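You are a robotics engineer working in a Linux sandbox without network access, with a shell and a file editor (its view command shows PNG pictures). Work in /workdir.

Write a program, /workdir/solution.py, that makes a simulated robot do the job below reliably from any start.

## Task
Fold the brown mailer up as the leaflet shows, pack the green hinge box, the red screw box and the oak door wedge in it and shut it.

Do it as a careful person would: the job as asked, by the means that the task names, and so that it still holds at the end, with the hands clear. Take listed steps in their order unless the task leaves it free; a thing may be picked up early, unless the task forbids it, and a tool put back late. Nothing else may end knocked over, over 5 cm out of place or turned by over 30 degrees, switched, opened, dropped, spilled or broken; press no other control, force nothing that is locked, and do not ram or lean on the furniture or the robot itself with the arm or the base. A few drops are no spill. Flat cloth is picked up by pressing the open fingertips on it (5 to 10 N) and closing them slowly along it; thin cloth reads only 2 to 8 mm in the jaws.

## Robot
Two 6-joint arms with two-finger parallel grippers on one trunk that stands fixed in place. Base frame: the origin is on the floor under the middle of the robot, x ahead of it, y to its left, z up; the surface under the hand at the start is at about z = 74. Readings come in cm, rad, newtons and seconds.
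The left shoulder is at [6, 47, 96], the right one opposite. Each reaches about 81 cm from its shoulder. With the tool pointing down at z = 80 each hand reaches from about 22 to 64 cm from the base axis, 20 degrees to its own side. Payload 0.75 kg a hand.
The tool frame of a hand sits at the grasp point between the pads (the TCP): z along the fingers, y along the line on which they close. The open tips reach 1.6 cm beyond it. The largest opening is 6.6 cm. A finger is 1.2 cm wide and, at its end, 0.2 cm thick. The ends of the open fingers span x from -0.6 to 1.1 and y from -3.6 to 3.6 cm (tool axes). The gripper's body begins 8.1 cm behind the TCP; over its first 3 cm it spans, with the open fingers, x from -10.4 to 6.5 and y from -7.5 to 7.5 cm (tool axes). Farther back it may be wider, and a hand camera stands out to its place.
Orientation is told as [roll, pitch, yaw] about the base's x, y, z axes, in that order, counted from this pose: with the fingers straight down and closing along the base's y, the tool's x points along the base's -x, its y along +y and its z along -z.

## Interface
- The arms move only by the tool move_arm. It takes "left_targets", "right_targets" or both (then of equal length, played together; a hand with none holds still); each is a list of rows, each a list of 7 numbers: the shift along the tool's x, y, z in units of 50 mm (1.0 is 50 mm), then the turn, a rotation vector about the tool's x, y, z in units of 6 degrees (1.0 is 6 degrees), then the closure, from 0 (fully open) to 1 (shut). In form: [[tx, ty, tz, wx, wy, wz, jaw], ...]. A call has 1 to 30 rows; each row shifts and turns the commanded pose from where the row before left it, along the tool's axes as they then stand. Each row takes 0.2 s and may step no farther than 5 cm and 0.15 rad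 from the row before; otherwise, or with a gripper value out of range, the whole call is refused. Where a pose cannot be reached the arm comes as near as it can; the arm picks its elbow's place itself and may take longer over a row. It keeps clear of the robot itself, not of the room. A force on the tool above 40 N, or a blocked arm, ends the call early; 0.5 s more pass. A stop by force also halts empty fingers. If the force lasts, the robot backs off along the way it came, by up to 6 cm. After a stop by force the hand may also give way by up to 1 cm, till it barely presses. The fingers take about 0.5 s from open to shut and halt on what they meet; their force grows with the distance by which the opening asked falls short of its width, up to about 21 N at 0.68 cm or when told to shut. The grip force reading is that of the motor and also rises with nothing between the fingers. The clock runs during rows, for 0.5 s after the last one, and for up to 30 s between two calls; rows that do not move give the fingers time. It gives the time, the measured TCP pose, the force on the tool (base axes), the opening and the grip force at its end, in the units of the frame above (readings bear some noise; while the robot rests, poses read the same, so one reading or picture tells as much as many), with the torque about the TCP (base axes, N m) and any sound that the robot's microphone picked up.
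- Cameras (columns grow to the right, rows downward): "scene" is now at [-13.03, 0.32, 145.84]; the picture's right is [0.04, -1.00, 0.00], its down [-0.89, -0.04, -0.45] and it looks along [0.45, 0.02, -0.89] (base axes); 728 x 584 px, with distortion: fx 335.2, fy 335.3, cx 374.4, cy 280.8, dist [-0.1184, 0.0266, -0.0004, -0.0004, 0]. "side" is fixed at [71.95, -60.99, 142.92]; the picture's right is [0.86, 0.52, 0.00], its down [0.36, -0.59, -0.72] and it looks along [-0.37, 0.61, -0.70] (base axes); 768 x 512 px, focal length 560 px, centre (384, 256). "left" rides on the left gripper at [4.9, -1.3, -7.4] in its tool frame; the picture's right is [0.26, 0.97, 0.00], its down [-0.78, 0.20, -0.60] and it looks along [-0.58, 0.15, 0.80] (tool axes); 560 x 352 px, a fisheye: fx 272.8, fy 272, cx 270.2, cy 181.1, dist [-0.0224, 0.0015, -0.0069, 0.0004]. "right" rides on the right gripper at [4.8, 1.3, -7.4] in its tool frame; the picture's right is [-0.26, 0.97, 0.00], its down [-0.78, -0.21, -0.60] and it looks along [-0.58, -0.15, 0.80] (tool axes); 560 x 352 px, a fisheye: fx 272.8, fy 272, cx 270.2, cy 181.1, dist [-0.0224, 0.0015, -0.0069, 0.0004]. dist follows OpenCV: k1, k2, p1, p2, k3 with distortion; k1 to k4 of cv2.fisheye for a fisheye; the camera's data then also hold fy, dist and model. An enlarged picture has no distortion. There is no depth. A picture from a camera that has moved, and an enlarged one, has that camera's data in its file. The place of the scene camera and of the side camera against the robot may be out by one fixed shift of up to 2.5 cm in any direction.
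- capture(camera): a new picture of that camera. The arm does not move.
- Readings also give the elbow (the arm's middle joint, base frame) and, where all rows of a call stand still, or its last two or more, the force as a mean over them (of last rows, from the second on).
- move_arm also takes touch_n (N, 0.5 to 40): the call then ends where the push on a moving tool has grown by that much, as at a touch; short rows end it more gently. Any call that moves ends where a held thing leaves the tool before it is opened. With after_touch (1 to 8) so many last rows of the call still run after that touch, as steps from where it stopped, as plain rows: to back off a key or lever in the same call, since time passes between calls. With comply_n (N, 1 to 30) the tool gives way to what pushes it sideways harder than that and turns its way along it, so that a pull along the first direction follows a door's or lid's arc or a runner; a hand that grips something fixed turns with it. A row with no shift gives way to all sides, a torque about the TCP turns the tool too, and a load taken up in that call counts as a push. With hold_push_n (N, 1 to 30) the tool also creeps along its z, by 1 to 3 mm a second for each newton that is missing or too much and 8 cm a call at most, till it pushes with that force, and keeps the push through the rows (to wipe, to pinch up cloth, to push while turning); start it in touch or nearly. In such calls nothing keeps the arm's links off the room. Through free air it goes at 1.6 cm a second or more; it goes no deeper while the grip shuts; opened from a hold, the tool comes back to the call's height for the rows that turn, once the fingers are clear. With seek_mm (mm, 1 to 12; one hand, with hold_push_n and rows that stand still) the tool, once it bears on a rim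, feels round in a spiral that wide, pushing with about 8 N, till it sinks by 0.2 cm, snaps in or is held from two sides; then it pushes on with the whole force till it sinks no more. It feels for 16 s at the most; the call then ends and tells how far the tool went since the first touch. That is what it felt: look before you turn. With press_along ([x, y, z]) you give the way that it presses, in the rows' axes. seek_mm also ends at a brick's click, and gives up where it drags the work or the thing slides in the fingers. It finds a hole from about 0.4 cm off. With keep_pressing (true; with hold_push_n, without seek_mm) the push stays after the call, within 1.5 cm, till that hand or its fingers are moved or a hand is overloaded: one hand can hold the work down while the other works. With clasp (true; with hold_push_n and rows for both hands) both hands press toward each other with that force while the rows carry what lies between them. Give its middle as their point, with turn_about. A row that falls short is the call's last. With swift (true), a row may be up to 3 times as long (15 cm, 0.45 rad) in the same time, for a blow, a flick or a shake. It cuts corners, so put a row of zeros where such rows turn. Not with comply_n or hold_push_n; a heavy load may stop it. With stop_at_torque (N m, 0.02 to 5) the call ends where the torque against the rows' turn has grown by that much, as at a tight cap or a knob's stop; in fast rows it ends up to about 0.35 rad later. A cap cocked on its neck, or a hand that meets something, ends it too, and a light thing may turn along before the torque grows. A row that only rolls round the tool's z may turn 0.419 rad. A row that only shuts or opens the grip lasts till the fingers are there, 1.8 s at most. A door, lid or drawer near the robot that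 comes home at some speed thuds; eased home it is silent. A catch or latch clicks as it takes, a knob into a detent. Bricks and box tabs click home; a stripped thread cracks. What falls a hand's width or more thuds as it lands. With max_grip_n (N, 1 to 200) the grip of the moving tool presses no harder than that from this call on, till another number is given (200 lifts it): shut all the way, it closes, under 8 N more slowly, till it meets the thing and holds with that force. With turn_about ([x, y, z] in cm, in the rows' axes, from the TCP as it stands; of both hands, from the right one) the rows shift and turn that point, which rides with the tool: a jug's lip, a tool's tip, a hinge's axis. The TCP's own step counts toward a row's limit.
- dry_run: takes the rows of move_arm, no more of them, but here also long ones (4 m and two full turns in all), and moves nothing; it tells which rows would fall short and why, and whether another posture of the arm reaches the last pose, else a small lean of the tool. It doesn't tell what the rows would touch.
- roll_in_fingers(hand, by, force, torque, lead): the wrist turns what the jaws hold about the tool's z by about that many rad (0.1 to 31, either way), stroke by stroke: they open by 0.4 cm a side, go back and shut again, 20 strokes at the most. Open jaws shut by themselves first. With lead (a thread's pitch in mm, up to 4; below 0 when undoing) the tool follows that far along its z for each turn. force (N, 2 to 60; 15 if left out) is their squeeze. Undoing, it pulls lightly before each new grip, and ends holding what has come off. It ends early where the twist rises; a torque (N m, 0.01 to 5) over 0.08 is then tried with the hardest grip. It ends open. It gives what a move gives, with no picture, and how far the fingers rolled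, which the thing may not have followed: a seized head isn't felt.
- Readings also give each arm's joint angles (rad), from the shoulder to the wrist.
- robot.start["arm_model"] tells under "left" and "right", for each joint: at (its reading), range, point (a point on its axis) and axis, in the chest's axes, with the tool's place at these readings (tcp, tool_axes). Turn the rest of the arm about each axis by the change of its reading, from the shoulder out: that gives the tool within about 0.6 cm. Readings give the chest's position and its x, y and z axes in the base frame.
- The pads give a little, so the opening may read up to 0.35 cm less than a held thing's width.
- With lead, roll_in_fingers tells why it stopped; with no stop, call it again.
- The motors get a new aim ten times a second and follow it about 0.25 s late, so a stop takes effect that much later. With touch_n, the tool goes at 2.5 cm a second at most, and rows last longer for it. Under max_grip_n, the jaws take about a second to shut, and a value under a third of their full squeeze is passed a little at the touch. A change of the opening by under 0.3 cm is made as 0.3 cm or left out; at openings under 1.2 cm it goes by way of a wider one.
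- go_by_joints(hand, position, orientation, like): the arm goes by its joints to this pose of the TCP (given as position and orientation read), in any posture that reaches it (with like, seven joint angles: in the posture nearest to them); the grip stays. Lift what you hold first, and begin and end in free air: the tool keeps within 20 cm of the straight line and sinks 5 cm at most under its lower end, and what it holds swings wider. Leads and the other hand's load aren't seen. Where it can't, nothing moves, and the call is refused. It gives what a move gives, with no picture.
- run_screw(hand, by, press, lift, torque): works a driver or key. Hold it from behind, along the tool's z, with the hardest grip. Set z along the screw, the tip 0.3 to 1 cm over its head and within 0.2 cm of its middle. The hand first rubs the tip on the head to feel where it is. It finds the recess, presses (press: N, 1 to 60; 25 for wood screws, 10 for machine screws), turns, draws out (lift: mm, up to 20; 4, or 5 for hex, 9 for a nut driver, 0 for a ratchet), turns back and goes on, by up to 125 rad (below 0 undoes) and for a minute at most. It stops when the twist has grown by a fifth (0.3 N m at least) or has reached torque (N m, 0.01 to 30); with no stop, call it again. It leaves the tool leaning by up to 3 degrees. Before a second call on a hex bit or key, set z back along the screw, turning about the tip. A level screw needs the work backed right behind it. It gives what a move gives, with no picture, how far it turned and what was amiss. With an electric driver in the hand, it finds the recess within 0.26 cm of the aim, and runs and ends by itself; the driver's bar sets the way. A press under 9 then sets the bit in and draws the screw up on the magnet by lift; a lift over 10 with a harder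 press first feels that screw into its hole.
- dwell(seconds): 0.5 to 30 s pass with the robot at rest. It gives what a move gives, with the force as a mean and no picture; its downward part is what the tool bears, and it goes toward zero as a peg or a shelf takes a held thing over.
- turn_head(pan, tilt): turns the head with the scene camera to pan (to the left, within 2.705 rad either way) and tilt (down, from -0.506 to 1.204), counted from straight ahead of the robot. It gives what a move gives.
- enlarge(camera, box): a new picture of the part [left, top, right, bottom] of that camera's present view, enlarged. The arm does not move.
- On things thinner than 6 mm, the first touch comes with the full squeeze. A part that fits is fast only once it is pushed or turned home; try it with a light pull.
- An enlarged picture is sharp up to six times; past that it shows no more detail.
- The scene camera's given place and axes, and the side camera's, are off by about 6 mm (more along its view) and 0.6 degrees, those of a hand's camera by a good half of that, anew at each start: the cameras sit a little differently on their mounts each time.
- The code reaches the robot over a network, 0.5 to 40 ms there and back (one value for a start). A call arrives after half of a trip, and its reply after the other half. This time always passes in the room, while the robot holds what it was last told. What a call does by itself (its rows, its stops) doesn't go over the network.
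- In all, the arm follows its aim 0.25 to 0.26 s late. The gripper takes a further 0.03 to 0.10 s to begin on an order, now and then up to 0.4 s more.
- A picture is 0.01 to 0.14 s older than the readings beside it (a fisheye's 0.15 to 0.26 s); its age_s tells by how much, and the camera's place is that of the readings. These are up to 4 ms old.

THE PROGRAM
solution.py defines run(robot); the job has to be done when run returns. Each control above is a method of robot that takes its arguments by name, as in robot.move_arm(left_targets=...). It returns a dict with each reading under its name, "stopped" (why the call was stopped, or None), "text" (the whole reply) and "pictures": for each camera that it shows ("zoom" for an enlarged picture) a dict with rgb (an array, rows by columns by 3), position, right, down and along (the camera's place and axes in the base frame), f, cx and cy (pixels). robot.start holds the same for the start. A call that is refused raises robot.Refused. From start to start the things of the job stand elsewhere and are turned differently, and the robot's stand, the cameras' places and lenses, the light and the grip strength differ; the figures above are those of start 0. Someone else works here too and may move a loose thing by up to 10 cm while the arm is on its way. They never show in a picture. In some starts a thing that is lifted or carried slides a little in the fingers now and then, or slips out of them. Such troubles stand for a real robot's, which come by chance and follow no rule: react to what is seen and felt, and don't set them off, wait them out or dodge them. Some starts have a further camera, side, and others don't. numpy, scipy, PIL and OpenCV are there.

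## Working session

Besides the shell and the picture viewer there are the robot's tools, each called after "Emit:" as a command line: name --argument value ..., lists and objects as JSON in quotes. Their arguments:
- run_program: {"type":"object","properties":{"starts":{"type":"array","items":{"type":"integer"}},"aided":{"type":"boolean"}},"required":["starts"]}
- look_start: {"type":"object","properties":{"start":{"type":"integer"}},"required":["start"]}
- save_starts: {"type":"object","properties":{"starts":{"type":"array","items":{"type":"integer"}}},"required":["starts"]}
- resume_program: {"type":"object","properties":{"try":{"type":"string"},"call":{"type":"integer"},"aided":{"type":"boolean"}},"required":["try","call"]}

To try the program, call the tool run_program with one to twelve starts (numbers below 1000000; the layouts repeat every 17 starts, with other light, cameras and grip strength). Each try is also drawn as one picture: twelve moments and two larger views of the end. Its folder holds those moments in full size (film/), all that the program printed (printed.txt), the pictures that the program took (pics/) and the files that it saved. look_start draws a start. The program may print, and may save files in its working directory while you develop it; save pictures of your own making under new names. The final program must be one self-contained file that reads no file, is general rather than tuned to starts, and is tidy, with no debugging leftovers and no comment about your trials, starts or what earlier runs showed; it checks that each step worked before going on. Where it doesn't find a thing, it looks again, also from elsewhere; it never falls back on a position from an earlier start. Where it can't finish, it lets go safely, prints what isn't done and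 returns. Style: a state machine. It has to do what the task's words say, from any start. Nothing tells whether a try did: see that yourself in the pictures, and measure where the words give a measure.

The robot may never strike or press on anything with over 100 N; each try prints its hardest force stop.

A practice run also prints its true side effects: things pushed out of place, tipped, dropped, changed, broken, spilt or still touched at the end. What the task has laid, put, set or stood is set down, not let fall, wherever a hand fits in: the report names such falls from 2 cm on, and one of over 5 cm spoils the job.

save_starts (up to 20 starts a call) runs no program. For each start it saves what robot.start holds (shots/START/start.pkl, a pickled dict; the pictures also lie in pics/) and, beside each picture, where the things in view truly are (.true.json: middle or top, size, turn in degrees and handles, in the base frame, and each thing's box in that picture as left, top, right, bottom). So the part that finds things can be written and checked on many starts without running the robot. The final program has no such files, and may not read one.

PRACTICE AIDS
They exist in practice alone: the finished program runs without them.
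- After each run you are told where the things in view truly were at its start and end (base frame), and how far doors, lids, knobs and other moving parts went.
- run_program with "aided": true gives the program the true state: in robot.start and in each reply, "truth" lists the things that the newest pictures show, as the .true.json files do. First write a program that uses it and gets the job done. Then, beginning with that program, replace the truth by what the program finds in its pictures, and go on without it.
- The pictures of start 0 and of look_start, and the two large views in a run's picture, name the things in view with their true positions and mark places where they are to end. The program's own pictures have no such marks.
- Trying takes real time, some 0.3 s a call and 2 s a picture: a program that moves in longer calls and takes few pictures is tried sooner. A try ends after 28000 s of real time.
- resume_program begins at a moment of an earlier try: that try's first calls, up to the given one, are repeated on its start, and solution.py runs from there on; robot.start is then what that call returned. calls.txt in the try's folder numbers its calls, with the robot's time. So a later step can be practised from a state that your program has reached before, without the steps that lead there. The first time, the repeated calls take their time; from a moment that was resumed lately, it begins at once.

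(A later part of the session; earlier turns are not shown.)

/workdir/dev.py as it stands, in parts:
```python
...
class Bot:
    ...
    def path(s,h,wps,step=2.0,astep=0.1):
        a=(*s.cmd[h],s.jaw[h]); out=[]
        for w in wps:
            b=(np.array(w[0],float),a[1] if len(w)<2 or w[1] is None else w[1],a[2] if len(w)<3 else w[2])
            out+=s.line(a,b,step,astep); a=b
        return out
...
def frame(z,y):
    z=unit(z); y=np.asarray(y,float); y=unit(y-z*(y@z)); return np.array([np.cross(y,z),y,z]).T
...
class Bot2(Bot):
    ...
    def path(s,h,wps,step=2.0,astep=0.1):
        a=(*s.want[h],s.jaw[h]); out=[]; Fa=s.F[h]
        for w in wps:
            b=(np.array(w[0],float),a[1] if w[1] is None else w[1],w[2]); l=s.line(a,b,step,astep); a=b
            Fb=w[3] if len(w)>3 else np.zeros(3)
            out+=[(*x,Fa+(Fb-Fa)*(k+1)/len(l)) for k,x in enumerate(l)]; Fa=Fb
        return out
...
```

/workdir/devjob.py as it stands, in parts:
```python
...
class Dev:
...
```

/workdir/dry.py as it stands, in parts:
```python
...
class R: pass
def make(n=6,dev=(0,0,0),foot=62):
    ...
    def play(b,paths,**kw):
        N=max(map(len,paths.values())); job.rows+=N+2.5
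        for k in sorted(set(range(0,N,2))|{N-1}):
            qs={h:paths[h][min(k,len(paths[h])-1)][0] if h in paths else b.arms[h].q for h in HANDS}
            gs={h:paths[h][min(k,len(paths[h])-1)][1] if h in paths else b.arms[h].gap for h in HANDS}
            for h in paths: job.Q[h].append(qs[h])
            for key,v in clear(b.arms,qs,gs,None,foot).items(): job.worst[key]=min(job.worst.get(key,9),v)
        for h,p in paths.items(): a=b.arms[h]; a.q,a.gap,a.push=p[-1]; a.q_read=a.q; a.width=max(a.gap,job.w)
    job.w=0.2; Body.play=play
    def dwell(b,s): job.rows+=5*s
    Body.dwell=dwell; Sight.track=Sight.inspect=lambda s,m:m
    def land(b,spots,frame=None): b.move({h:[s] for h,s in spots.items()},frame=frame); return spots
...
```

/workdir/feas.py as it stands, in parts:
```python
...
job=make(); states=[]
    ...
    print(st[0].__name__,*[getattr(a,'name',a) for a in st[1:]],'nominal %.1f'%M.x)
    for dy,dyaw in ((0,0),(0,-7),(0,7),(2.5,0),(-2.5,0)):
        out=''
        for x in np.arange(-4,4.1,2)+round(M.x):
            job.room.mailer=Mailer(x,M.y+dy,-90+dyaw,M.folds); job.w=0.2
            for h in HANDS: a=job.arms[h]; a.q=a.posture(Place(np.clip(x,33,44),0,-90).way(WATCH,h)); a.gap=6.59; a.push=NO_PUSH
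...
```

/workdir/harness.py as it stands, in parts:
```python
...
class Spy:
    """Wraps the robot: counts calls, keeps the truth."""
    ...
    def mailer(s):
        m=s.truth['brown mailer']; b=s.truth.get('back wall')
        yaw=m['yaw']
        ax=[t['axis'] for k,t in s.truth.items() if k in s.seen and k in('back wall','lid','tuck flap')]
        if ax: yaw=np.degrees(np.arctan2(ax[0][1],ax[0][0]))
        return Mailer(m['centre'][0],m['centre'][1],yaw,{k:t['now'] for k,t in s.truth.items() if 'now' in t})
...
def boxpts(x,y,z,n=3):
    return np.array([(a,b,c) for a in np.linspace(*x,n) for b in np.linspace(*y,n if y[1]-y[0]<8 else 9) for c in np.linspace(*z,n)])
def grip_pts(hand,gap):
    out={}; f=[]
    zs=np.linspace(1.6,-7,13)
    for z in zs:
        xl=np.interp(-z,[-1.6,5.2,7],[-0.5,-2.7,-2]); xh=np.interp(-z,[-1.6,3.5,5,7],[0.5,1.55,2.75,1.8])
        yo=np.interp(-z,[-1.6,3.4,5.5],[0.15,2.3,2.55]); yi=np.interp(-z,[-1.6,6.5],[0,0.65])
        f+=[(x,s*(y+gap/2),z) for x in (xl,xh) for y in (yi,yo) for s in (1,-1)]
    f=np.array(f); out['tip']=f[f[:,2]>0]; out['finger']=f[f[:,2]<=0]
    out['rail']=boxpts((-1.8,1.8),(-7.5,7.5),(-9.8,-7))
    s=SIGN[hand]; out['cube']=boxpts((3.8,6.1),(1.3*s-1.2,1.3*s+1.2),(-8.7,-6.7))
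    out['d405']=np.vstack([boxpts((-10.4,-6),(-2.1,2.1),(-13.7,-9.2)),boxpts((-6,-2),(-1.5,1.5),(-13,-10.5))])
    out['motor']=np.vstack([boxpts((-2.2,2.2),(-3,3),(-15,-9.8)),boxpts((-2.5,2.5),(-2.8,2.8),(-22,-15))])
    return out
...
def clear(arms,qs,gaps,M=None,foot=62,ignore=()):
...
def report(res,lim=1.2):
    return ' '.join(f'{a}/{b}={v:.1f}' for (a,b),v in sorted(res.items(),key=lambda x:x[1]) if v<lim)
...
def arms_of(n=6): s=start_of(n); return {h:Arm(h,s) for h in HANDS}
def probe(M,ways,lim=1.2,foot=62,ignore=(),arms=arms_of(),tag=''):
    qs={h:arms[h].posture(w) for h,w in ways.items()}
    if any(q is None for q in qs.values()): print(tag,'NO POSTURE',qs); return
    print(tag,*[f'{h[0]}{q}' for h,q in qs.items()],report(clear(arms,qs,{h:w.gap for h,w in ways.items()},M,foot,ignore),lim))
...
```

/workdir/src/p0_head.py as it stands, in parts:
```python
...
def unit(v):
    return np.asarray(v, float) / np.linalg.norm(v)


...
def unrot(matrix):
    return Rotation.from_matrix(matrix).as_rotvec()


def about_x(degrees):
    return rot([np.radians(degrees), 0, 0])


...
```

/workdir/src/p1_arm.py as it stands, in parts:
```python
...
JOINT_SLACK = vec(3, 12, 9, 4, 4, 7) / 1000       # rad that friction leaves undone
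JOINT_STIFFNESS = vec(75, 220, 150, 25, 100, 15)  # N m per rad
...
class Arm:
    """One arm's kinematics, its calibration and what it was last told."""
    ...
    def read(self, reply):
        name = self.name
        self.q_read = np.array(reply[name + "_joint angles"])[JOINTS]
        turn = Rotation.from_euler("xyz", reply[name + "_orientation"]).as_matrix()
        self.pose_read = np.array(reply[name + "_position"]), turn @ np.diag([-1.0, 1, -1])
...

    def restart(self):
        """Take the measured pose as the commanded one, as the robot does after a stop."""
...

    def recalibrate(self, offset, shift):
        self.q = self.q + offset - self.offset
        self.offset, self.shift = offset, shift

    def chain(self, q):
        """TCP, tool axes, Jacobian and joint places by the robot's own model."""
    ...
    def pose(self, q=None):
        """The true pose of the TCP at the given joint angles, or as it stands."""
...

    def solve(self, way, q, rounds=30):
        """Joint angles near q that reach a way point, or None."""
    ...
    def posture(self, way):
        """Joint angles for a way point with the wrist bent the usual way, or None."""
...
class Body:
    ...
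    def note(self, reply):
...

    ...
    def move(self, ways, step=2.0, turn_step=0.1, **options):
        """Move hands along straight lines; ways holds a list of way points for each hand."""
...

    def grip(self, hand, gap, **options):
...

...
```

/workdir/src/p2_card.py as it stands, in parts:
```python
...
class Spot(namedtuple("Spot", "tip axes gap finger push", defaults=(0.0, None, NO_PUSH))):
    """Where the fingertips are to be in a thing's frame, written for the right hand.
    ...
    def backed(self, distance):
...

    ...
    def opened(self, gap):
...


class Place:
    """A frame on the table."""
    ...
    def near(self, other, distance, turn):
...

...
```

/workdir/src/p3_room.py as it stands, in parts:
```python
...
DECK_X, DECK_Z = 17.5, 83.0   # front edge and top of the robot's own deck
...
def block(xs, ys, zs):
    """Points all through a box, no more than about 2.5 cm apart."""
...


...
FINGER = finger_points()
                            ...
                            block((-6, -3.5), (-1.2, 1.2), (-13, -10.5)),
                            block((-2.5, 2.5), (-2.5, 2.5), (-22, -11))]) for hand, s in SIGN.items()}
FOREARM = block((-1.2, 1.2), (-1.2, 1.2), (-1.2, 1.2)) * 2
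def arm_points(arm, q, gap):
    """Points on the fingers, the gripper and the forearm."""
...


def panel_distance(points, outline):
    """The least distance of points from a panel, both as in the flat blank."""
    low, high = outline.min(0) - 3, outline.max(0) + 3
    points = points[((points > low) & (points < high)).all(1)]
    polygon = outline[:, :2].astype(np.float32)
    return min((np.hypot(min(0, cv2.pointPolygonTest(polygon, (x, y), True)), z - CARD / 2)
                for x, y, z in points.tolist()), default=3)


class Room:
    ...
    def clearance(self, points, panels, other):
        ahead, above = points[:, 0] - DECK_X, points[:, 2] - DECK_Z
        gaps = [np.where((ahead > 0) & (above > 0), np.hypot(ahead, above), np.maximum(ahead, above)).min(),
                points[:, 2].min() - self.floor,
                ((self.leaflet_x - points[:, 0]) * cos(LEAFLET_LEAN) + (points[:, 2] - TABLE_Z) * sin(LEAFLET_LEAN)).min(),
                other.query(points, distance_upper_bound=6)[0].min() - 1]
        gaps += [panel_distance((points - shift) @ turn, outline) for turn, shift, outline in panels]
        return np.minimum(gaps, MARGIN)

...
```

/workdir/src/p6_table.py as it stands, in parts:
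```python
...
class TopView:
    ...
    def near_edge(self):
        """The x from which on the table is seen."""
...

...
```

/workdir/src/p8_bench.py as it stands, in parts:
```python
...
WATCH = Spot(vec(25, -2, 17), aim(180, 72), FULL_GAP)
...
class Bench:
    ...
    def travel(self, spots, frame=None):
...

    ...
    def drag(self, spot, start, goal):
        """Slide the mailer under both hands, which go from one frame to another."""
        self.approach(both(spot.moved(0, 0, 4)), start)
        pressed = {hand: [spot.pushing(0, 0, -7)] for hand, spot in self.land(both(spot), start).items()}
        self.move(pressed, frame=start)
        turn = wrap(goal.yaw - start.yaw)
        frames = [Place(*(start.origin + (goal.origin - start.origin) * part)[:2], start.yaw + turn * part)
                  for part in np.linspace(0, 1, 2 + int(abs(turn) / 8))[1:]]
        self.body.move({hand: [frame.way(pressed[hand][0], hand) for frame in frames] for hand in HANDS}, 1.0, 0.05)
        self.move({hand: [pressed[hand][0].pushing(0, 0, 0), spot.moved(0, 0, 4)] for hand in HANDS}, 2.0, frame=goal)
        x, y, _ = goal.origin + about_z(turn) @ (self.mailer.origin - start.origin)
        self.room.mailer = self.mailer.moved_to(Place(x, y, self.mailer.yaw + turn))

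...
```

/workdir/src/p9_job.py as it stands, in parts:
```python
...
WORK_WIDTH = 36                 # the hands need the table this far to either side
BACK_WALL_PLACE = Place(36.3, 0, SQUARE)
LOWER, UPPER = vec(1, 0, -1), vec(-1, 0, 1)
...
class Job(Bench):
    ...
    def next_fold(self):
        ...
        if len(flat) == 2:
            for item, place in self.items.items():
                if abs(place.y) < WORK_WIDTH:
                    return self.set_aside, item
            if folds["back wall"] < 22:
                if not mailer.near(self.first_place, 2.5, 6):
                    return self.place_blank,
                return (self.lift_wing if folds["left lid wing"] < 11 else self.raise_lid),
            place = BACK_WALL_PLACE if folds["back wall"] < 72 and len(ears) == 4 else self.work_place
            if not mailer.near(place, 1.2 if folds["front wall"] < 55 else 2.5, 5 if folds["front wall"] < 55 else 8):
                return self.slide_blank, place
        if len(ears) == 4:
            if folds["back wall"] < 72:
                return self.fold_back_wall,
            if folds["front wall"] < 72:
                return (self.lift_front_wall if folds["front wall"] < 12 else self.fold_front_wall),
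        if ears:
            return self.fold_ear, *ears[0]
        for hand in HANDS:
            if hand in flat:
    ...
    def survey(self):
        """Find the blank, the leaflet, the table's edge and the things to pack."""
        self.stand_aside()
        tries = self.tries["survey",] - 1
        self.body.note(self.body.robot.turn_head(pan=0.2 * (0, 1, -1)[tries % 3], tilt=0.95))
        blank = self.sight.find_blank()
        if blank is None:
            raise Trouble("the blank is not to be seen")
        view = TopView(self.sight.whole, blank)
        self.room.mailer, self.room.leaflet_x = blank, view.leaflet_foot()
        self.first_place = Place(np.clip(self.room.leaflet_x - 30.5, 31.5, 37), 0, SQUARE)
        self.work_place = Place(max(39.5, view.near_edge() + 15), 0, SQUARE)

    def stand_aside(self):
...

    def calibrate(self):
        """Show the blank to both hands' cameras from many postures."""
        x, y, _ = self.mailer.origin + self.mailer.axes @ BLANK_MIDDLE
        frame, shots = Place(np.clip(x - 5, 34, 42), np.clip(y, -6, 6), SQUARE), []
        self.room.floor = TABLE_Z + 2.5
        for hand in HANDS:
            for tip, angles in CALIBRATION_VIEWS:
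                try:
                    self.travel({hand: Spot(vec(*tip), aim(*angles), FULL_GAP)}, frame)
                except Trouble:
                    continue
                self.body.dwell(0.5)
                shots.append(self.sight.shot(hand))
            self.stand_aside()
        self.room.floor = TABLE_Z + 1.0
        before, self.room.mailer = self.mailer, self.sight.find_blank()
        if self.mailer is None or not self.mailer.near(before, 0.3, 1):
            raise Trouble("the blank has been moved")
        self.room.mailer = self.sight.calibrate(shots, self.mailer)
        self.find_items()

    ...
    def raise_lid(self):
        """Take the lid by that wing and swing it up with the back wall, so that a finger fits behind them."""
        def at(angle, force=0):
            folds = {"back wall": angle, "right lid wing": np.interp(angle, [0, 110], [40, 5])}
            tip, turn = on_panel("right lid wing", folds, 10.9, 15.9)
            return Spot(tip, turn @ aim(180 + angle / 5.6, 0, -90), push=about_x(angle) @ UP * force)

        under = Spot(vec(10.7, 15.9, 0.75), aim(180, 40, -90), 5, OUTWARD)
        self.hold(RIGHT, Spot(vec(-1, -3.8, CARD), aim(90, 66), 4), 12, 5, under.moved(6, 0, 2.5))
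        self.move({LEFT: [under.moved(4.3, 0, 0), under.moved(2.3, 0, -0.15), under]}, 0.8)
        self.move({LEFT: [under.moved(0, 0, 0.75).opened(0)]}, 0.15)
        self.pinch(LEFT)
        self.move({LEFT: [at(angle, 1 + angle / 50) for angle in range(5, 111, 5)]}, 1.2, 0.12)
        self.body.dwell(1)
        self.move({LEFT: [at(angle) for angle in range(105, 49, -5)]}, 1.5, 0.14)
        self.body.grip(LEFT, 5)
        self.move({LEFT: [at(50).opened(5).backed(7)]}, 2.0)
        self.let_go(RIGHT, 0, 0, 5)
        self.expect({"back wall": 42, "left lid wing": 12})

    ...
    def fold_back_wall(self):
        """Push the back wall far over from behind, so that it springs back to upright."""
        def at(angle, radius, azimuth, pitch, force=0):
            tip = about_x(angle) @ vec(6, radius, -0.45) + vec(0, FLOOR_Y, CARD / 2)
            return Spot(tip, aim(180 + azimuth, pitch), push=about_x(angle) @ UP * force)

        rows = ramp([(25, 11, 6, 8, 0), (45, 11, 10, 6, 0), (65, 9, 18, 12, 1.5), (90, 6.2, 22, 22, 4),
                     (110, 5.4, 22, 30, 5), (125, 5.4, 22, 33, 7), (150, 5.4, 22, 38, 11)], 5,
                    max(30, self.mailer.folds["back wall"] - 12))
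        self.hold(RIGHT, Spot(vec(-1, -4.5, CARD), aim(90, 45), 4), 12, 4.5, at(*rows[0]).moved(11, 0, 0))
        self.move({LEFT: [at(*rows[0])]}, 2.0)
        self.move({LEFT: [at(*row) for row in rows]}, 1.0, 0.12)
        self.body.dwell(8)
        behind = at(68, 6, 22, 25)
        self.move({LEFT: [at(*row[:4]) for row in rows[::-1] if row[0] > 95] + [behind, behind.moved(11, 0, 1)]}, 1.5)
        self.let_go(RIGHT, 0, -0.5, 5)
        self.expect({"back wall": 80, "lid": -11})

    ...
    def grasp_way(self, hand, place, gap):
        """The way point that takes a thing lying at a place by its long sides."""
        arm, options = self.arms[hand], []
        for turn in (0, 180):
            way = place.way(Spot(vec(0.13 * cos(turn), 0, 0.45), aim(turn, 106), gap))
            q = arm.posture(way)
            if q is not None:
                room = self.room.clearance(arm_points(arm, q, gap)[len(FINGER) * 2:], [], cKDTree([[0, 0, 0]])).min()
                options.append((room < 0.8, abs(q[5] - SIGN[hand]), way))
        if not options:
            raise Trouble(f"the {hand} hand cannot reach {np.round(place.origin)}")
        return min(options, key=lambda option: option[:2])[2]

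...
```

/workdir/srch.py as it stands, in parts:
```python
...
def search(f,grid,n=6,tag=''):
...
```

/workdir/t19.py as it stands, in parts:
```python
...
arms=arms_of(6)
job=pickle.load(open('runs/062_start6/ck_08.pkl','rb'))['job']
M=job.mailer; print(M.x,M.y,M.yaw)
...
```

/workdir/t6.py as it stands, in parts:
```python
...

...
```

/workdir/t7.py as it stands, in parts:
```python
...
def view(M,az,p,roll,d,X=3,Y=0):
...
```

```bash
cd /workdir; cat > t20.py <<'E'
from harness import *
D=pickle.load(open('runs/063_start1/probe.pkl','rb')); a=arms_of(1)[RIGHT]
import re
rows=[]
for p,R,gap,d,k,text,q in D:
    if k is None or 'body' not in text.split(';')[0] or k<1: continue
    sh=float(re.search(r'short by ([\d.]+)',text)[1])
    pb=p+d*(0.25*k-sh); qb=a.solve(Way(pb,R,gap,NO_PUSH),q)
    if qb is None: continue
    res={n[2:]:v for (n,o),v in clear({RIGHT:a},{RIGHT:qb},{RIGHT:gap},None).items() if o=='deck'}
    n=min(res,key=res.get); rows.append((n,res[n],d[0],pb,R,gap,qb,sh))
print(len(rows),sum(k is None for *_,k,t,q in D))
for n in set(r[0] for r in rows):
  for dd in (0,-1):
    v=[r[1] for r in rows if r[0]==n and r[2]==dd]
    if v: print(n,dd,len(v),np.percentile(v,[0,10,50,90,100]))
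print(np.percentile([r[7] for r in rows],[0,50,100]))
pickle.dump(rows,open('v/bound.pkl','wb'))
for p,R,gap,d,k,text,q in D:
    if k is None:
        pb=p+d*5.5; qb=a.solve(Way(pb,R,gap,NO_PUSH),q)
        if qb is None: continue
        res={n[2:]:v for (n,o),v in clear({RIGHT:a},{RIGHT:qb},{RIGHT:gap},None).items() if o=='deck'}; n=min(res,key=res.get)
        if res[n]<0.5: print('free',n,'%.1f'%res[n],pb,d)
E
python3 t20.py
```

```text
134 120
tip -1 1 [0.53 0.53 0.53 0.53 0.53]
rail 0 2 [-0.15  0.02  0.72  1.41  1.58]
rail -1 48 [-0.54 -0.36 -0.22  0.05  1.29]
cube 0 1 [-0.57 -0.57 -0.57 -0.57 -0.57]
cube -1 9 [-0.59 -0.56 -0.18  0.07  0.21]
finger 0 8 [0.12 0.4  1.74 3.03 3.86]
finger -1 35 [-0.17 -0.01  0.68  2.66  3.6 ]
d405 0 7 [-0.25 -0.22 -0.13  0.05  0.11]
d405 -1 23 [-0.21  0.05  0.34  0.64  0.75]
[0.3 0.4 0.6]
free finger 0.1 [23.5  -8.56 78.2 ] [-1.  0.  0.]
free cube -0.3 [23.   -3.78 76.2 ] [-1.  0.  0.]
free rail 0.4 [ 26.   -13.37  81.2 ] [-1.  0.  0.]
free d405 0.5 [ 30.53 -25.36  76.  ] [ 0.  0. -1.]
free finger -0.1 [22.12 -0.19 83.  ] [ 0.  0. -1.]
free finger 0.3 [ 19.5  -20.54  78.2 ] [-1.  0.  0.]
free rail -0.3 [26.  -0.8 78.2] [-1.  0.  0.]
free rail 0.3 [ 24.5  -43.12  78.2 ] [-1.  0.  0.]
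free finger -0.3 [ 22.   -40.02  76.2 ] [-1.  0.  0.]
free finger 0.3 [21.5   1.03 81.2 ] [-1.  0.  0.]
free cube -0.4 [23.   0.9 76.2] [-1.  0.  0.]
free finger -0.3 [ 22.   -29.35  76.2 ] [-1.  0.  0.]
free d405 0.4 [ 27.5  -32.38  78.2 ] [-1.  0.  0.]
free rail -0.1 [26.65 -0.53 83.  ] [ 0.  0. -1.]
free finger 0.0 [22.5  -1.18 81.2 ] [-1.  0.  0.]
free finger 0.1 [ 23.5  -24.51  78.2 ] [-1.  0.  0.]
free finger -0.0 [24.   -3.68 78.2 ] [-1.  0.  0.]
free rail 0.1 [ 22.5  -36.38  76.2 ] [-1.  0.  0.]
free cube 0.4 [ 27.   -11.69  81.2 ] [-1.  0.  0.]
free rail 0.2 [30.  -5.6 76.2] [-1.  0.  0.]
free d405 0.3 [ 28.   -37.59  78.2 ] [-1.  0.  0.]
free cube 0.4 [ 20.5 -35.4  76.2] [-1.  0.  0.]
free finger 0.5 [ 19.  -31.5  78.2] [-1.  0.  0.]
free cube -0.2 [26.   -0.28 81.2 ] [-1.  0.  0.]
free rail -0.2 [ 24.47 -28.18  75.5 ] [ 0.  0. -1.]
free d405 0.4 [31.    2.94 78.2 ] [-1.  0.  0.]
free cube 0.2 [ 22.   -12.45  76.2 ] [-1.  0.  0.]
free rail -0.2 [24.5  -5.77 76.2 ] [-1.  0.  0.]
free cube -0.3 [ 27.5  -12.85  76.2 ] [-1.  0.  0.]
free rail 0.2 [ 29.  -11.2  78.2] [-1.  0.  0.]
free rail -0.3 [ 22.5  -40.54  76.2 ] [-1.  0.  0.]
free rail 0.5 [29.5  -4.95 76.2 ] [-1.  0.  0.]
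free rail -0.4 [ 22.   -42.23  76.2 ] [-1.  0.  0.]
free cube -0.8 [23.5  -6.08 76.2 ] [-1.  0.  0.]
free cube 0.3 [28.5  -4.67 76.2 ] [-1.  0.  0.]
free rail -0.2 [25.5 -3.3 76.2] [-1.  0.  0.]
free finger 0.1 [ 24.39 -12.07  80.  ] [ 0.  0. -1.]
free finger -0.1 [ 22.5  -42.76  76.2 ] [-1.  0.  0.]
free d405 0.1 [ 29.5 -27.8  78.2] [-1.  0.  0.]
```

```bash
cd /workdir; cat > t21.py <<'E'
from harness import *
a=arms_of(1)[RIGHT]
for n,v,dd,pb,R,gap,qb,sh in pickle.load(open('v/bound.pkl','rb')):
    if v>0.8:
        res={n[2:]:v for (n,o),v in clear({RIGHT:a},{RIGHT:qb},{RIGHT:gap},None).items() if o=='deck'}
        # deck edge in tool frame: nearest point on the edge line to the tool axis
        E=np.array([(17.5,y,83) for y in np.arange(-60,20,0.2)]); L=(E-pb)@R; k=np.argmin(np.hypot(L[:,0],L[:,1]))
        print(n,'%.1f'%v,dd,pb,gap,qb,'edge',L[k],{k:round(float(x),1) for k,x in res.items() if x<4})
E
python3 t21.py
```

```text
finger 0.8 -1.0 [ 20.9  -43.33  81.2 ] 4.0 [ 0.51 -0.    2.63 -0.29  0.83  0.29] edge [ 3.36  1.41 -1.28] {'tip': 1.4, 'finger': 0.8, 'rail': 3.2}
finger 2.5 0.0 [23.52 -2.35 81.5 ] 0.0 [ 1.31  0.66  1.44 -0.3   1.12 -2.76] edge [-2.61 -4.82 -2.93] {'finger': 2.5, 'rail': 3.2}
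finger 1.8 -1.0 [ 21.6  -23.41  78.2 ] 0.0 [0.79 0.27 2.35 0.48 0.63 0.93] edge [ 4.41 -2.56 -3.77] {'tip': 3.0, 'finger': 1.8, 'rail': 2.3, 'cube': 3.4}
finger 2.5 -1.0 [ 22.  -32.3  81.2] 0.0 [ 0.46 -0.04  2.65  0.6   0.56  0.79] edge [ 3.07 -3.49 -1.45] {'tip': 3.4, 'finger': 2.5, 'rail': 3.5}
finger 1.2 -1.0 [ 21.75 -41.95  78.2 ] 4.0 [ 0.32  0.19  2.53 -0.01  0.78 -0.71] edge [ 2.99  4.78 -3.07] {'tip': 1.6, 'finger': 1.2, 'rail': 3.3}
finger 1.1 0.0 [24.77 -8.21 82.  ] 4.0 [ 1.35  0.55  1.72 -0.59  1.06 -2.62] edge [-2.14 -5.6  -4.3 ] {'finger': 1.1, 'rail': 1.4}
finger 2.8 -1.0 [ 22.8  -10.06  81.2 ] 0.0 [ 1.11  0.32  2.08  0.16  0.47 -0.41] edge [ 0.96  5.11 -2.15] {'finger': 2.8, 'cube': 3.3}
finger 2.7 0.0 [22.05 -1.45 81.8 ] 0.0 [ 1.23  0.62  1.48  0.    1.03 -0.05] edge [ 1.24  4.37 -1.21] {'tip': 3.6, 'finger': 2.7}
finger 0.9 -1.0 [ 22.25 -23.94  81.2 ] 4.0 [0.78 0.07 2.5  0.59 0.46 2.07] edge [-1.09 -4.72 -1.6 ] {'tip': 1.8, 'finger': 0.9}
finger 2.4 0.0 [23.48 -3.72 82.35] 0.0 [ 1.29  0.42  1.91 -0.51  0.51 -0.57] edge [-3.29  4.31 -2.7 ] {'finger': 2.4, 'rail': 2.6}
rail 1.3 -1.0 [ 21.75 -29.95  76.2 ] 0.0 [ 0.79  0.41  2.26  0.06  0.89 -0.75] edge [ 0.73  6.17 -5.25] {'tip': 3.4, 'finger': 3.1, 'rail': 1.3, 'cube': 4.0}
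finger 1.7 -1.0 [ 22.9  -40.09  81.2 ] 4.0 [ 0.08 -0.1   2.72  0.51  0.6   1.01] edge [ 1.1  -5.37 -1.63] {'tip': 2.5, 'finger': 1.7}
rail 1.6 0.0 [ 25.13 -20.95  80.25] 0.0 [ 1.16  0.28  2.24 -0.58  0.71 -0.43] edge [-3.06  5.48 -5.19] {'finger': 2.8, 'rail': 1.6, 'd405': 2.5}
finger 2.2 -1.0 [ 20.8  -33.07  81.2 ] 0.0 [0.55 0.13 2.44 0.26 0.91 1.12] edge [ 2.76 -2.51 -0.45] {'tip': 2.2, 'finger': 2.2}
finger 2.8 -1.0 [ 22.25 -31.16  81.2 ] 0.0 [ 0.54 -0.04  2.64  0.57  0.5   1.36] edge [ 1.26 -4.67 -1.61] {'tip': 3.8, 'finger': 2.8}
finger 1.1 -1.0 [22.4  -6.93 81.2 ] 4.0 [ 1.16  0.43  1.85  0.08  0.72 -0.42] edge [ 0.25  4.88 -1.85] {'tip': 2.1, 'finger': 1.1}
finger 1.1 -1.0 [23.   -8.17 81.2 ] 4.0 [ 1.22  0.46  1.81 -0.17  0.84  2.96] edge [-0.38 -5.2  -2.5 ] {'tip': 2.7, 'finger': 1.1}
finger 0.9 -1.0 [22.25  2.04 81.2 ] 4.0 [ 1.21  0.6   1.58  0.16  0.71 -0.5 ] edge [-0.2   4.76 -1.82] {'tip': 2.0, 'finger': 0.9, 'cube': 3.8}
finger 3.6 -1.0 [ 24.4  -44.31  81.2 ] 0.0 [ 0.45 -0.1   2.72 -0.52  0.59 -1.17] edge [-3.24  5.79 -2.71] {'finger': 3.6}
finger 0.8 0.0 [ 24.17 -11.06  80.4 ] 4.0 [ 1.16  0.32  2.16 -0.34  0.34  2.19] edge [ 4.18 -4.06 -4.31] {'finger': 0.8, 'rail': 1.3, 'cube': 3.8}
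finger 3.9 0.0 [ 22.72 -36.96  85.  ] 0.0 [ 0.94 -0.28  2.73 -0.63  0.72 -2.06] edge [-5.21 -2.04  0.  ] {'finger': 3.9}
finger 1.1 -1.0 [ 22.  -44.1  81.2] 4.0 [-0.31 -0.04  2.73  0.59  0.74 -0.22] edge [ 3.86 -2.51 -1.68] {'tip': 2.3, 'finger': 1.1, 'rail': 2.3}
finger 2.8 -1.0 [ 21.8  -21.95  81.2 ] 0.0 [ 0.99  0.33  2.08  0.03  1.03 -0.27] edge [ 1.62  4.26 -0.99] {'tip': 3.3, 'finger': 2.8}
finger 0.8 -1.0 [23.65 -6.89 78.2 ] 4.0 [ 1.17  0.53  1.81 -0.06  0.7  -1.17] edge [-4.24  3.92 -5.25] {'tip': 3.6, 'finger': 0.8, 'rail': 1.4}
```

```bash
cd /workdir
cat > solution.py <<'E'
import sys; sys.path.insert(0,'/workdir')
from harness import *
def run(robot):
    spy=Spy(robot); job=Job(spy); job.stand_aside()
    def err(): return ' '.join(str(np.r_[a.pose()[0]-a.pose(a.q)[0],np.degrees(unrot(a.pose()[1]@a.pose(a.q)[1].T))].round(1)) for a in job.arms.values())
    def tour(tag):
        for p in ((35,20,82),(40,25,78),(30,25,80)):
            job.body.move({h:[Way(vec(*p)*vec(1,-SIGN[h],1),aim(90*SIGN[h],80),6,NO_PUSH)] for h in HANDS}); print(tag,err())
    job.room.travel({h:Way(vec(27,-25*SIGN[h],79),aim(90*SIGN[h],80),6,NO_PUSH) for h in HANDS}); print(err()); tour('before')
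    try: job.body.move({RIGHT:[Way(vec(21,-25,77),aim(90,90),6,NO_PUSH)]})
    except Trouble as e: print(e)
    tour('lost')
    for k in range(2):
        r=spy.last
        r=spy.go_by_joints(hand=RIGHT,position=r['right_position'],orientation=r['right_orientation'],like=r['right_joint angles']); job.body.note(r); print('resync',err())
        job.arms[RIGHT].restart(); tour('after')
E
```

```text
(no output)
```

Emit:
run_program --starts '[1]'

```text
start 1: the program ran to its end; ended at 29 s after 17 calls; force stops 0; side effects: none; picture: runs/064_start1/film.png
truly, at the start (base frame, cm): brown mailer middle [50.9, -0.6, 74.1], turned 88.0 degrees; green hinge box middle [43.8, 22.9, 74.9], turned -96.0 degrees; brown mailer inside top [50.5, -0.6, 74.3], turned 88.0 degrees; red screw box middle [30.9, -27.8, 74.9], turned -154.0 degrees; oak door wedge middle [52.3, -35.0, 74.9], turned 153.0 degrees; brown mailer right lid wing middle [33.7, 10.7, 74.1], turned to 0.0 degrees (shut 90.0, open 0.0); brown mailer right back ear middle [42.5, 11.4, 74.1], turned to 0.0 degrees (shut 90.0, open 0.0); brown mailer lid middle [33.4, -0.1, 74.1], turned to -0.0 degrees (shut 90.0, open 0.0); brown mailer tuck flap middle [25.2, 0.1, 74.1], turned to -0.0 degrees (shut 90.0, open 0.0); brown mailer back wall middle [42.1, -0.4, 74.1], turned to -0.0 degrees (shut 90.0, open 0.0); brown mailer right outer wall middle [51.2, 12.1, 74.1], turned to -0.0 degrees (shut 90.0, open 0.0); brown mailer left inner wall middle [50.3, -20.3, 74.1], turned to 0.0 degrees (shut 90.0, open 0.0); brown mailer right wall top middle [51.3, 15.6, 74.1], turned to 0.0 degrees (shut 90.0, open 0.0); brown mailer left wall top middle [50.4, -16.8, 74.1], turned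 to 0.0 degrees (shut 90.0, open 0.0); brown mailer right inner wall middle [51.4, 19.0, 74.1], turned to 0.0 degrees (shut 90.0, open 0.0); brown mailer left back ear middle [41.9, -12.1, 74.1], turned to 0.0 degrees (shut 90.0, open 0.0)
truly, at the end (base frame, cm): brown mailer middle [50.9, -0.6, 74.1], turned 88.0 degrees; green hinge box middle [43.8, 22.9, 74.9], turned -96.0 degrees; brown mailer inside top [50.5, -0.6, 74.3], turned 88.0 degrees; red screw box middle [30.9, -27.8, 74.9], turned -154.0 degrees; oak door wedge middle [52.3, -35.0, 74.9], turned 153.0 degrees; brown mailer left lid wing middle [33.1, -10.9, 74.1], turned to 0.0 degrees (shut 90.0, open 0.0); brown mailer right lid wing middle [33.7, 10.7, 74.1], turned to 0.0 degrees (shut 90.0, open 0.0); brown mailer left back ear middle [41.9, -12.1, 74.1], turned to 0.0 degrees (shut 90.0, open 0.0); brown mailer right back ear middle [42.5, 11.4, 74.1], turned to 0.0 degrees (shut 90.0, open 0.0); brown mailer left inner wall middle [50.3, -20.3, 74.1], turned to 0.0 degrees (shut 90.0, open 0.0); brown mailer left wall top middle [50.4, -16.8, 74.1], turned to 0.0 degrees (shut 90.0, open 0.0); brown mailer right inner wall middle [51.4, 19.0, 74.1], turned to 0.0 degrees (shut 90.0, open 0.0); brown mailer right wall top middle [51.3, 15.6, 74.1], turned to 0.0 degrees (shut 90.0, open 0.0); brown mailer left outer wall middle [50.5, -13.4, 74.1], turned to -0.0 degrees (shut 90.0, open 0.0); brown mailer right outer wall middle [51.2, 12.1, 74.1], turned to -0.0 degrees (shut 90.0, open 0.0); brown mailer lid middle [33.4, -0.1, 74.1], turned to -0.0 degrees (shut 90.0, open 0.0)
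truly, parts that move: brown mailer right lid wing turns from 90 (shut) to 0 (open) degrees: 0 at the start, 0 to 0 on the way, 0 at the end; brown mailer right back ear turns from 90 (shut) to 0 (open) degrees: 0 at the start, 0 to 0 on the way, 0 at the end; brown mailer lid turns from 90 (shut) to 0 (open) degrees: -0 at the start, -0 to -0 on the way, -0 at the end; brown mailer tuck flap turns from 90 (shut) to 0 (open) degrees: -0 at the start, -0 to -0 on the way, -0 at the end; brown mailer back wall turns from 90 (shut) to 0 (open) degrees: -0 at the start, -0 to -0 on the way, -0 at the end; brown mailer right outer wall turns from 90 (shut) to 0 (open) degrees: -0 at the start, -0 to -0 on the way, -0 at the end; brown mailer left inner wall turns from 90 (shut) to 0 (open) degrees: 0 at the start, 0 to 0 on the way, 0 at the end; brown mailer right wall top turns from 90 (shut) to 0 (open) degrees: 0 at the start, 0 to 0 on the way, 0 at the end
[-0.1 -0.1  0.1 -0.2  0.2  0.2] [ 0.1 -0.1 -0.  -0.1 -0.1 -0.4]
before [-0.1 -0.1 -0.1 -0.4  0.2 -0.2] [ 0.   0.1 -0.1 -0.2 -0.1  0. ]
before [-0.  -0.2 -0.1 -0.6  0.4  0.3] [0.2 0.2 0.  0.2 0.2 0. ]
before [-0.  -0.1  0.2 -0.5  0.   0. ] [ 0.3  0.1  0.2  0.3 -0.2 -0.6]
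   * 6 right hand out of reach, approached as far as the arm can row 4 (row 4: the arm would meet the robot's body; short by 0.5 cm and 0.017 rad)
the right hand fell short
lost [-0.1  0.  -0.  -0.   0.3  0.1] [-0.6 -0.2 -0.8 -0.7  0.8  0.4]
lost [-0.1 -0.3  0.  -0.4  0.3  0.1] [-0.6 -0.1 -0.6 -0.4  0.9  0.2]
lost [-0.1 -0.1  0.2 -0.5  0.1  0.3] [-0.5 -0.2 -0.5 -0.5  0.6 -0.3]
resync [-0.1 -0.1  0.1 -0.4  0.2  0.4] [-0.6 -0.3 -0.6 -0.6  0.9 -0.4]
after [-0.  -0.  -0.  -0.1  0.2  0.1] [-0.2 -0.2 -0.7 -0.7  1.  -0.1]
after [-0.1 -0.3  0.  -0.4  0.2  0. ] [-0.3 -0.  -0.5 -0.4  0.5  0.1]
after [-0.1 -0.2  0.2 -0.6 -0.   0.2] [-0.2 -0.2 -0.3 -0.2  0.7 -0.3]
resync [-0.2 -0.1  0.1 -0.5  0.   0.2] [-0.4 -0.3 -0.4 -0.4  0.9 -0.3]
after [-0.1  0.   0.  -0.3  0.2  0.2] [-0.2 -0.3 -0.7 -0.9  0.6  0.1]
after [-0.2 -0.3 -0.  -0.6  0.4  0.3] [-0.3 -0.  -0.6 -0.5  0.6  0.2]
after [-0.  -0.1  0.1 -0.6  0.   0.1] [-0.2 -0.3 -0.4 -0.4  0.4 -0.2]
```

```bash
cd /workdir
python3 - <<'E'
import re
def sub(f,a,b):
    s=open(f).read(); assert s.count(a)==1,(f,a,s.count(a)); open(f,'w').write(s.replace(a,b))
sub('src/p1_arm.py','''    def recalibrate(self''','''    def trim(self):
        """At rest in free air, take up the drift between the pose commanded and the one reached."""
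        drift = np.linalg.norm(self.pose()[0] - self.pose(self.q)[0])
        self.q = self.q + (self.q_read + self.offset - self.q) * np.clip(drift / 0.6, 0.4, 1)
        self.command = self.chain(self.q - self.offset + self.slack)[:2]

    def recalibrate(self''')
sub('src/p8_bench.py','''        self.body.dwell(0.5)
        self.room.mailer = self.sight.inspect''','''        self.body.dwell(0.5)
        for arm in self.arms.values():
            arm.trim()
        self.room.mailer = self.sight.inspect''')
sub('src/p8_bench.py','''        self.body.move({hand: [frame.way(pressed[hand][0], hand) for frame in frames] for hand in HANDS}, 1.0, 0.05)
''','''        paths = {hand: [frame.way(pressed[hand][0], hand) for frame in frames] for hand in HANDS}
        self.body.move({hand: [way._replace(push=way.push + 4 * unit(way.p - last.p)) for last, way in zip(path, path[1:])]
                        for hand, path in paths.items()}, 1.0, 0.05)
''')
sub('src/p8_bench.py','''2 + int(abs(turn) / 8))[1:]]''','''2 + int(abs(turn) / 8))]''')
sub('src/p9_job.py','''        for turn in (0, 180):
            way = place.way(Spot(vec(0.13 * cos(turn), 0, 0.45), aim(turn, 106), gap))
            q = arm.posture(way)
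            if q is not None:
                room = self.room.clearance(arm_points(arm, q, gap)[len(FINGER) * 2:], [], cKDTree([[0, 0, 0]])).min()
                options.append((room < 0.8, abs(q[5] - SIGN[hand]), way))
''','''        for lean, turn in itertools.product((0, 8, -8, 15, -15), (0, 180)):
            tip = vec(0.13 * cos(turn), 0, max(0.45, 0.15 + gap / 2 * sin(abs(lean))))
            way = place.way(Spot(tip, about_x(lean) @ aim(turn, 106), gap))
            q = arm.posture(way)
            if q is not None:
                room = deck_distance(arm_points(arm, q - arm.offset, gap))
                options.append((-min(room, 1), abs(lean), abs(q[5] - SIGN[hand]), way))
''')
sub('src/p9_job.py','''option[:2])[2]''','''option[:3])[3]''')
sub('src/p3_room.py','''        ahead, above = points[:, 0] - DECK_X, points[:, 2] - DECK_Z
        gaps = [np.where((ahead > 0) & (above > 0), np.hypot(ahead, above), np.maximum(ahead, above)).min(),
''','''        gaps = [deck_distance(points),
''')
sub('src/p3_room.py','''def panel_distance(''','''def deck_distance(points):
    ahead, above = points[:, 0] - DECK_X, points[:, 2] - DECK_Z
    return np.where((ahead > 0) & (above > 0), np.hypot(ahead, above), np.maximum(ahead, above)).min()


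def panel_distance(''')
sub('src/p3_room.py','block((-2.5, 2.5), (-2.5, 2.5), (-22, -11))','block((-3, 3.4), (-3, 3), (-22, -11))')
sub('harness.py','boxpts((-2.2,2.2),(-3,3),(-15,-9.8)),boxpts((-2.5,2.5),(-2.8,2.8),(-22,-15))','boxpts((-2.2,2.8),(-3,3),(-15,-9.8)),boxpts((-3,3.5),(-3,3),(-22,-15),5)')
sub('dry.py','''            for h in paths: job.Q[h].append(qs[h])
''','''            for h in paths: job.Q[h].append(qs[h])
            for h in paths:
                a=b.arms[h]; push=paths[h][min(k,len(paths[h])-1)][2]; qc=qs[h]+a.chain(qs[h])[2][:3].T@push/100/JOINT_STIFFNESS+JOINT_SLACK*np.sign(a.chain(qs[h])[2][:3].T@push)
                for key,v in clear(b.arms,{h:qc},gs,None,foot).items():
                    if key[1]=='deck': job.worst[key]=min(job.worst.get(key,9),v)
''')
E
cat > edit.py <<'E'
def sub(f,a,b):
    f=f if '/' in f or f.endswith('.py') else [p for p in __import__('glob').glob(f'/workdir/src/{f}*.py')][0]
    s=open(f).read(); assert s.count(a)==1,(f,a,s.count(a)); open(f,'w').write(s.replace(a,b))
E
time python3 feas.py fold_back_wall raise_lid lift_front_wall fold_front_wall
```

```text
raise_lid nominal 31.5
      0   0 28:r.cube/deck=-3.7        30:r.cube/deck=-1.8        32:r.cube/deck=0.2         34:ok                      36:ok                      
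      0  -7 28:r.cube/deck=-3.5        30:r.cube/deck=-1.5        32:ok                      34:ok                      36:ok                      
      0   7 28:r.cube/deck=-4.0        30:r.cube/deck=-2.0        32:r.cube/deck=-0.1        34:ok                      36:ok                      
    2.5   0 28:r.cube/deck=-3.7        30:r.cube/deck=-1.8        32:r.cube/deck=0.2         34:ok                      36:ok                      
   -2.5   0 28:r.cube/deck=-3.7        30:r.cube/deck=-1.7        32:r.cube/deck=0.2         34:ok                      36:ok                      
fold_back_wall nominal 36.3
      0   0 32:r.motor/deck=-2.5       34:r.motor/deck=-2.1       36:r.motor/deck=-0.9 q1:0.0638:X left hand cannot r    40:X left hand cannot r    
      0  -7 32:r.motor/deck=-2.6 q1:0.0534:X left hand cannot r    36:X left arm has no po    38:X left arm has no po    40:X left arm has no po    
      0   7 32:r.motor/deck=-2.6       34:r.motor/deck=-2.0       36:r.motor/deck=-1.0       38:r.motor/deck=-0.2       40:l.cube/tabl=0.3 q1:0.06 
    2.5   0 32:r.motor/deck=-2.5       34:r.motor/deck=-2.4       36:r.motor/deck=-1.1 q1:0.0838:r.motor/deck=-0.1 q1:0.0340:X left hand cannot r    
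   -2.5   0 32:r.motor/deck=-2.5       34:r.motor/deck=-1.9 q1:0.0836:r.motor/deck=-0.8 q1:0.0338:X left hand cannot r    40:X left arm has no po    
lift_front_wall nominal 39.5
      0   0 36:l.rail/deck=-0.3        38:ok                      40:ok                      42:ok                      44:ok                      
      0  -7 36:l.rail/deck=-0.9        38:ok                      40:ok                      42:ok                      44:ok                      
      0   7 36:l.rail/deck=-0.1        38:ok                      40:ok                      42:ok                      44:ok q1:0.07              
    2.5   0 36:l.rail/deck=-0.3        38:ok                      40:ok                      42:ok                      44:ok                      
   -2.5   0 36:l.rail/deck=-0.3        38:ok                      40:ok                      42:ok q1:0.07              44:X left hand cannot r    
fold_front_wall nominal 39.5
      0   0 36:l.rail/deck=-0.3        38:ok                      40:ok                      42:ok                      44:ok                      
      0  -7 36:l.rail/deck=-0.3        38:ok                      40:ok                      42:ok                      44:ok                      
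      0   7 36:l.rail/deck=-0.4        38:ok                      40:ok                      42:ok                      44:ok                      
    2.5   0 36:l.rail/deck=-0.3        38:ok                      40:ok                      42:ok                      44:ok                      
   -2.5   0 36:l.rail/deck=-0.3        38:ok                      40:ok                      42:ok                      44:ok                      
real	1m44.083s
user	1m43.508s
sys	0m0.145s
```

```bash
cd /workdir; python3 - <<'E'
from edit import sub
sub('harness.py','boxpts((-3,3.5),(-3,3),(-22,-15),5)','boxpts((-2.5,2.7),(-3,3),(-22,-15),6)')
sub('p3','block((-3, 3.4), (-3, 3), (-22, -11))','block((-2.5, 2.9), (-3, 3), (-22, -11))')
sub('p9','Spot(vec(-1, -3.8, CARD), aim(90, 66), 4)','Spot(vec(-1, -3.3, CARD), aim(90, 66), 4)')
sub('p9','''        self.body.dwell(1)
        self.move({LEFT: [at(angle) for angle in range(105, 49, -5)]}, 1.5, 0.14)
        self.body.grip(LEFT, 5)
        self.move({LEFT: [at(50).opened(5).backed(7)]}, 2.0)''','''        self.body.dwell(7)
        self.move({LEFT: [at(angle) for angle in range(105, 54, -5)]}, 1.5, 0.14)
        self.body.grip(LEFT, 5)
        self.move({LEFT: [at(55).opened(5).backed(7)]}, 2.0)''')
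sub('p9','{"back wall": 42, "left lid wing": 12}','{"back wall": 52, "left lid wing": 17}')
sub('p9','BACK_WALL_PLACE = Place(36.3, 0, SQUARE)','BACK_WALL_PLACE = Place(37, 1, SQUARE + 3)')
sub('p9','Spot(vec(-1, -4.5, CARD), aim(90, 45), 4)','Spot(vec(-1, -4.1, CARD), aim(102, 46), 4)')
sub('p9','''[(25, 11, 6, 8, 0), (45, 11, 10, 6, 0), (65, 9, 18, 12, 1.5),''','''[(25, 11, 5, 8, 0), (45, 11, 6, 8, 0), (65, 9, 14, 13, 1.5),''')
E
cat > t22.py <<'E'
from harness import *
job=pickle.load(open('runs/062_start6/ck_08.pkl','rb'))['job']
M=job.mailer; a=job.arms[RIGHT]
for z in (1.5,0.4):
    w=M.way(Spot(vec(-1,-4.5,z),aim(90,45),4)); q=a.posture(w); qr=q-a.offset
    print(z,report(clear({RIGHT:a},{RIGHT:qr},{RIGHT:4},None),3),deck_distance(arm_points(a,qr,4)))
E
python3 t22.py; sed -i 's/for dy,dyaw in ((0,0),(0,-7),(0,7),(2.5,0),(-2.5,0))/for dy,dyaw in ((0,0),(0,-4),(0,4),(-2,0))/; s/M.y+dy,-90+dyaw/M.y+dy,M.yaw+dyaw/; s/np.arange(-4,4.1,2)/np.arange(-3,3.1,1.5)/' feas.py; python3 feas.py fold_back_wall
```

```text
1.5 r.motor/deck=2.0 r.cube/deck=2.6 r.cube/table=3.0 1.714451634891974
0.4 r.motor/deck=1.0 r.cube/table=1.9 r.cube/deck=2.6 1.2521811105860365
fold_back_wall nominal 37.0
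      0   0 34:r.motor/deck=-1.3       36:r.motor/deck=-0.4       37:r.motor/deck=0.2        38:ok                      40:ok q1:0.10              
      0  -4 34:r.motor/deck=-1.4       36:r.motor/deck=-0.4       37:r.motor/deck=0.3        38:ok q1:0.07              40:ok q1:0.02              
      0   4 34:r.motor/deck=-1.2       36:r.motor/deck=-0.4       37:r.motor/deck=0.2        38:ok                      40:ok                      
     -2   0 34:r.motor/deck=-1.1       36:r.motor/deck=-0.4       37:r.motor/deck=0.2        38:ok                      40:ok q1:0.07              
```

```bash
cd /workdir; python3 - <<'E'
from edit import sub
sub('p9','BACK_WALL_PLACE = Place(37, 1, SQUARE + 3)','BACK_WALL_PLACE = Place(39.2, 0.5, SQUARE + 2)')
sub('p9','Spot(vec(-1, -4.1, CARD), aim(102, 46), 4)','Spot(vec(-1, -4.3, CARD), aim(102, 48), 4)')
sub('p9','Place(max(39.5, view.near_edge() + 15), 0, SQUARE)','Place(max(39.5, view.near_edge() + 14.5), 0.5, SQUARE + 2)')
sub('p9','''            place = BACK_WALL_PLACE if folds["back wall"] < 72 and len(ears) == 4 else self.work_place
            if not mailer.near(place, 1.2 if folds["front wall"] < 55 else 2.5, 5 if folds["front wall"] < 55 else 8):
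                return self.slide_blank, place
''','''            place, leeway = ((BACK_WALL_PLACE, (1.2, 4)) if folds["back wall"] < 72 and len(ears) == 4 else
                             (self.work_place, (1.8, 6) if folds["front wall"] < 55 else (3, 12)))
            if not mailer.near(place, *leeway):
                return self.slide_blank, place
''')
sub('harness.py','boxpts((-2.5,2.7),(-3,3),(-22,-15),6)','boxpts((-2.5,3.7),(-3,3),(-22,-15),6)')
sub('p3','block((-2.5, 2.9), (-3, 3), (-22, -11))','block((-2.5, 3.5), (-3, 3), (-22, -11))')
E
python3 feas.py fold_back_wall; python3 dry.py 3
cat > solution.py <<'E'
import sys; sys.path.insert(0,'/workdir')
from devjob import *
def run(robot): Dev(robot).run()
E
```

```text
fold_back_wall nominal 39.2
      0   0 36:r.motor/deck=-0.5       38:r.motor/deck=0.1        39:ok                      40:ok q1:0.06              42:X left hand cannot r    
      0  -4 36:r.motor/deck=-0.4       38:r.motor/deck=0.2 q1:0.0839:ok q1:0.03              40:X left hand cannot r    42:X left hand cannot r    
      0   4 36:r.motor/deck=-0.5       38:r.motor/deck=0.1        39:ok                      40:ok                      42:ok q1:0.08              
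     -2   0 36:r.motor/deck=-0.5       38:r.motor/deck=0.1        39:ok q1:0.08              40:ok q1:0.03              42:X left hand cannot r    
set_aside green hinge box 21s cpu1.2 q4min 0.81  
set_aside oak door wedge 24s cpu1.3 q4min 0.88  
set_aside red screw box 25s cpu1.3 q4min 0.63  
place_blank 12s cpu0.5 q4min 0.65  
lift_wing 22s cpu0.7 q4min 0.63 l.rail/right arm=0.6 
raise_lid 46s cpu1.3 q4min 0.76 r.cube/deck=0.2 
slide_blank  10s cpu0.5 q4min 0.58  
fold_back_wall 34s cpu1.0 q4min 0.67  
lift_front_wall 21s cpu0.9 q4min 0.67  
fold_front_wall 29s cpu0.9 q4min 0.49  
fold_ear right front 26s cpu0.8 q4min 0.73  
fold_ear right back 26s cpu0.8 q4min 0.73  
fold_ear left front 27s cpu0.8 q4min 0.70  
fold_ear left back 26s cpu0.8 q4min 0.77  
curl_side left 24s cpu0.9 q4min 0.53  
raise_side left 29s cpu0.9 q4min 0.66  
curl_side right 23s cpu0.9 q4min 0.59  
raise_side right 29s cpu0.9 q4min 0.72  
straighten_back_wall 26s cpu0.9 q4min 0.55  
roll_sides 23s cpu1.1 q4min 0.57  
press_ridge left 8s cpu0.4 q4min 0.97  
press_ridge right 8s cpu0.4 q4min 0.97  
pack green hinge box 27s cpu1.8 q4min 0.78  
pack oak door wedge 27s cpu1.9 q4min 0.78  
pack red screw box 27s cpu1.9 q4min 0.78  
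fold_wings 29s cpu1.1 q4min 0.81  
crease_tuck_flap 31s cpu0.9 q4min 0.73  
tuck_in 20s cpu0.8 q4min 0.73  
press_lid 23s cpu0.7 q4min 0.73  
```

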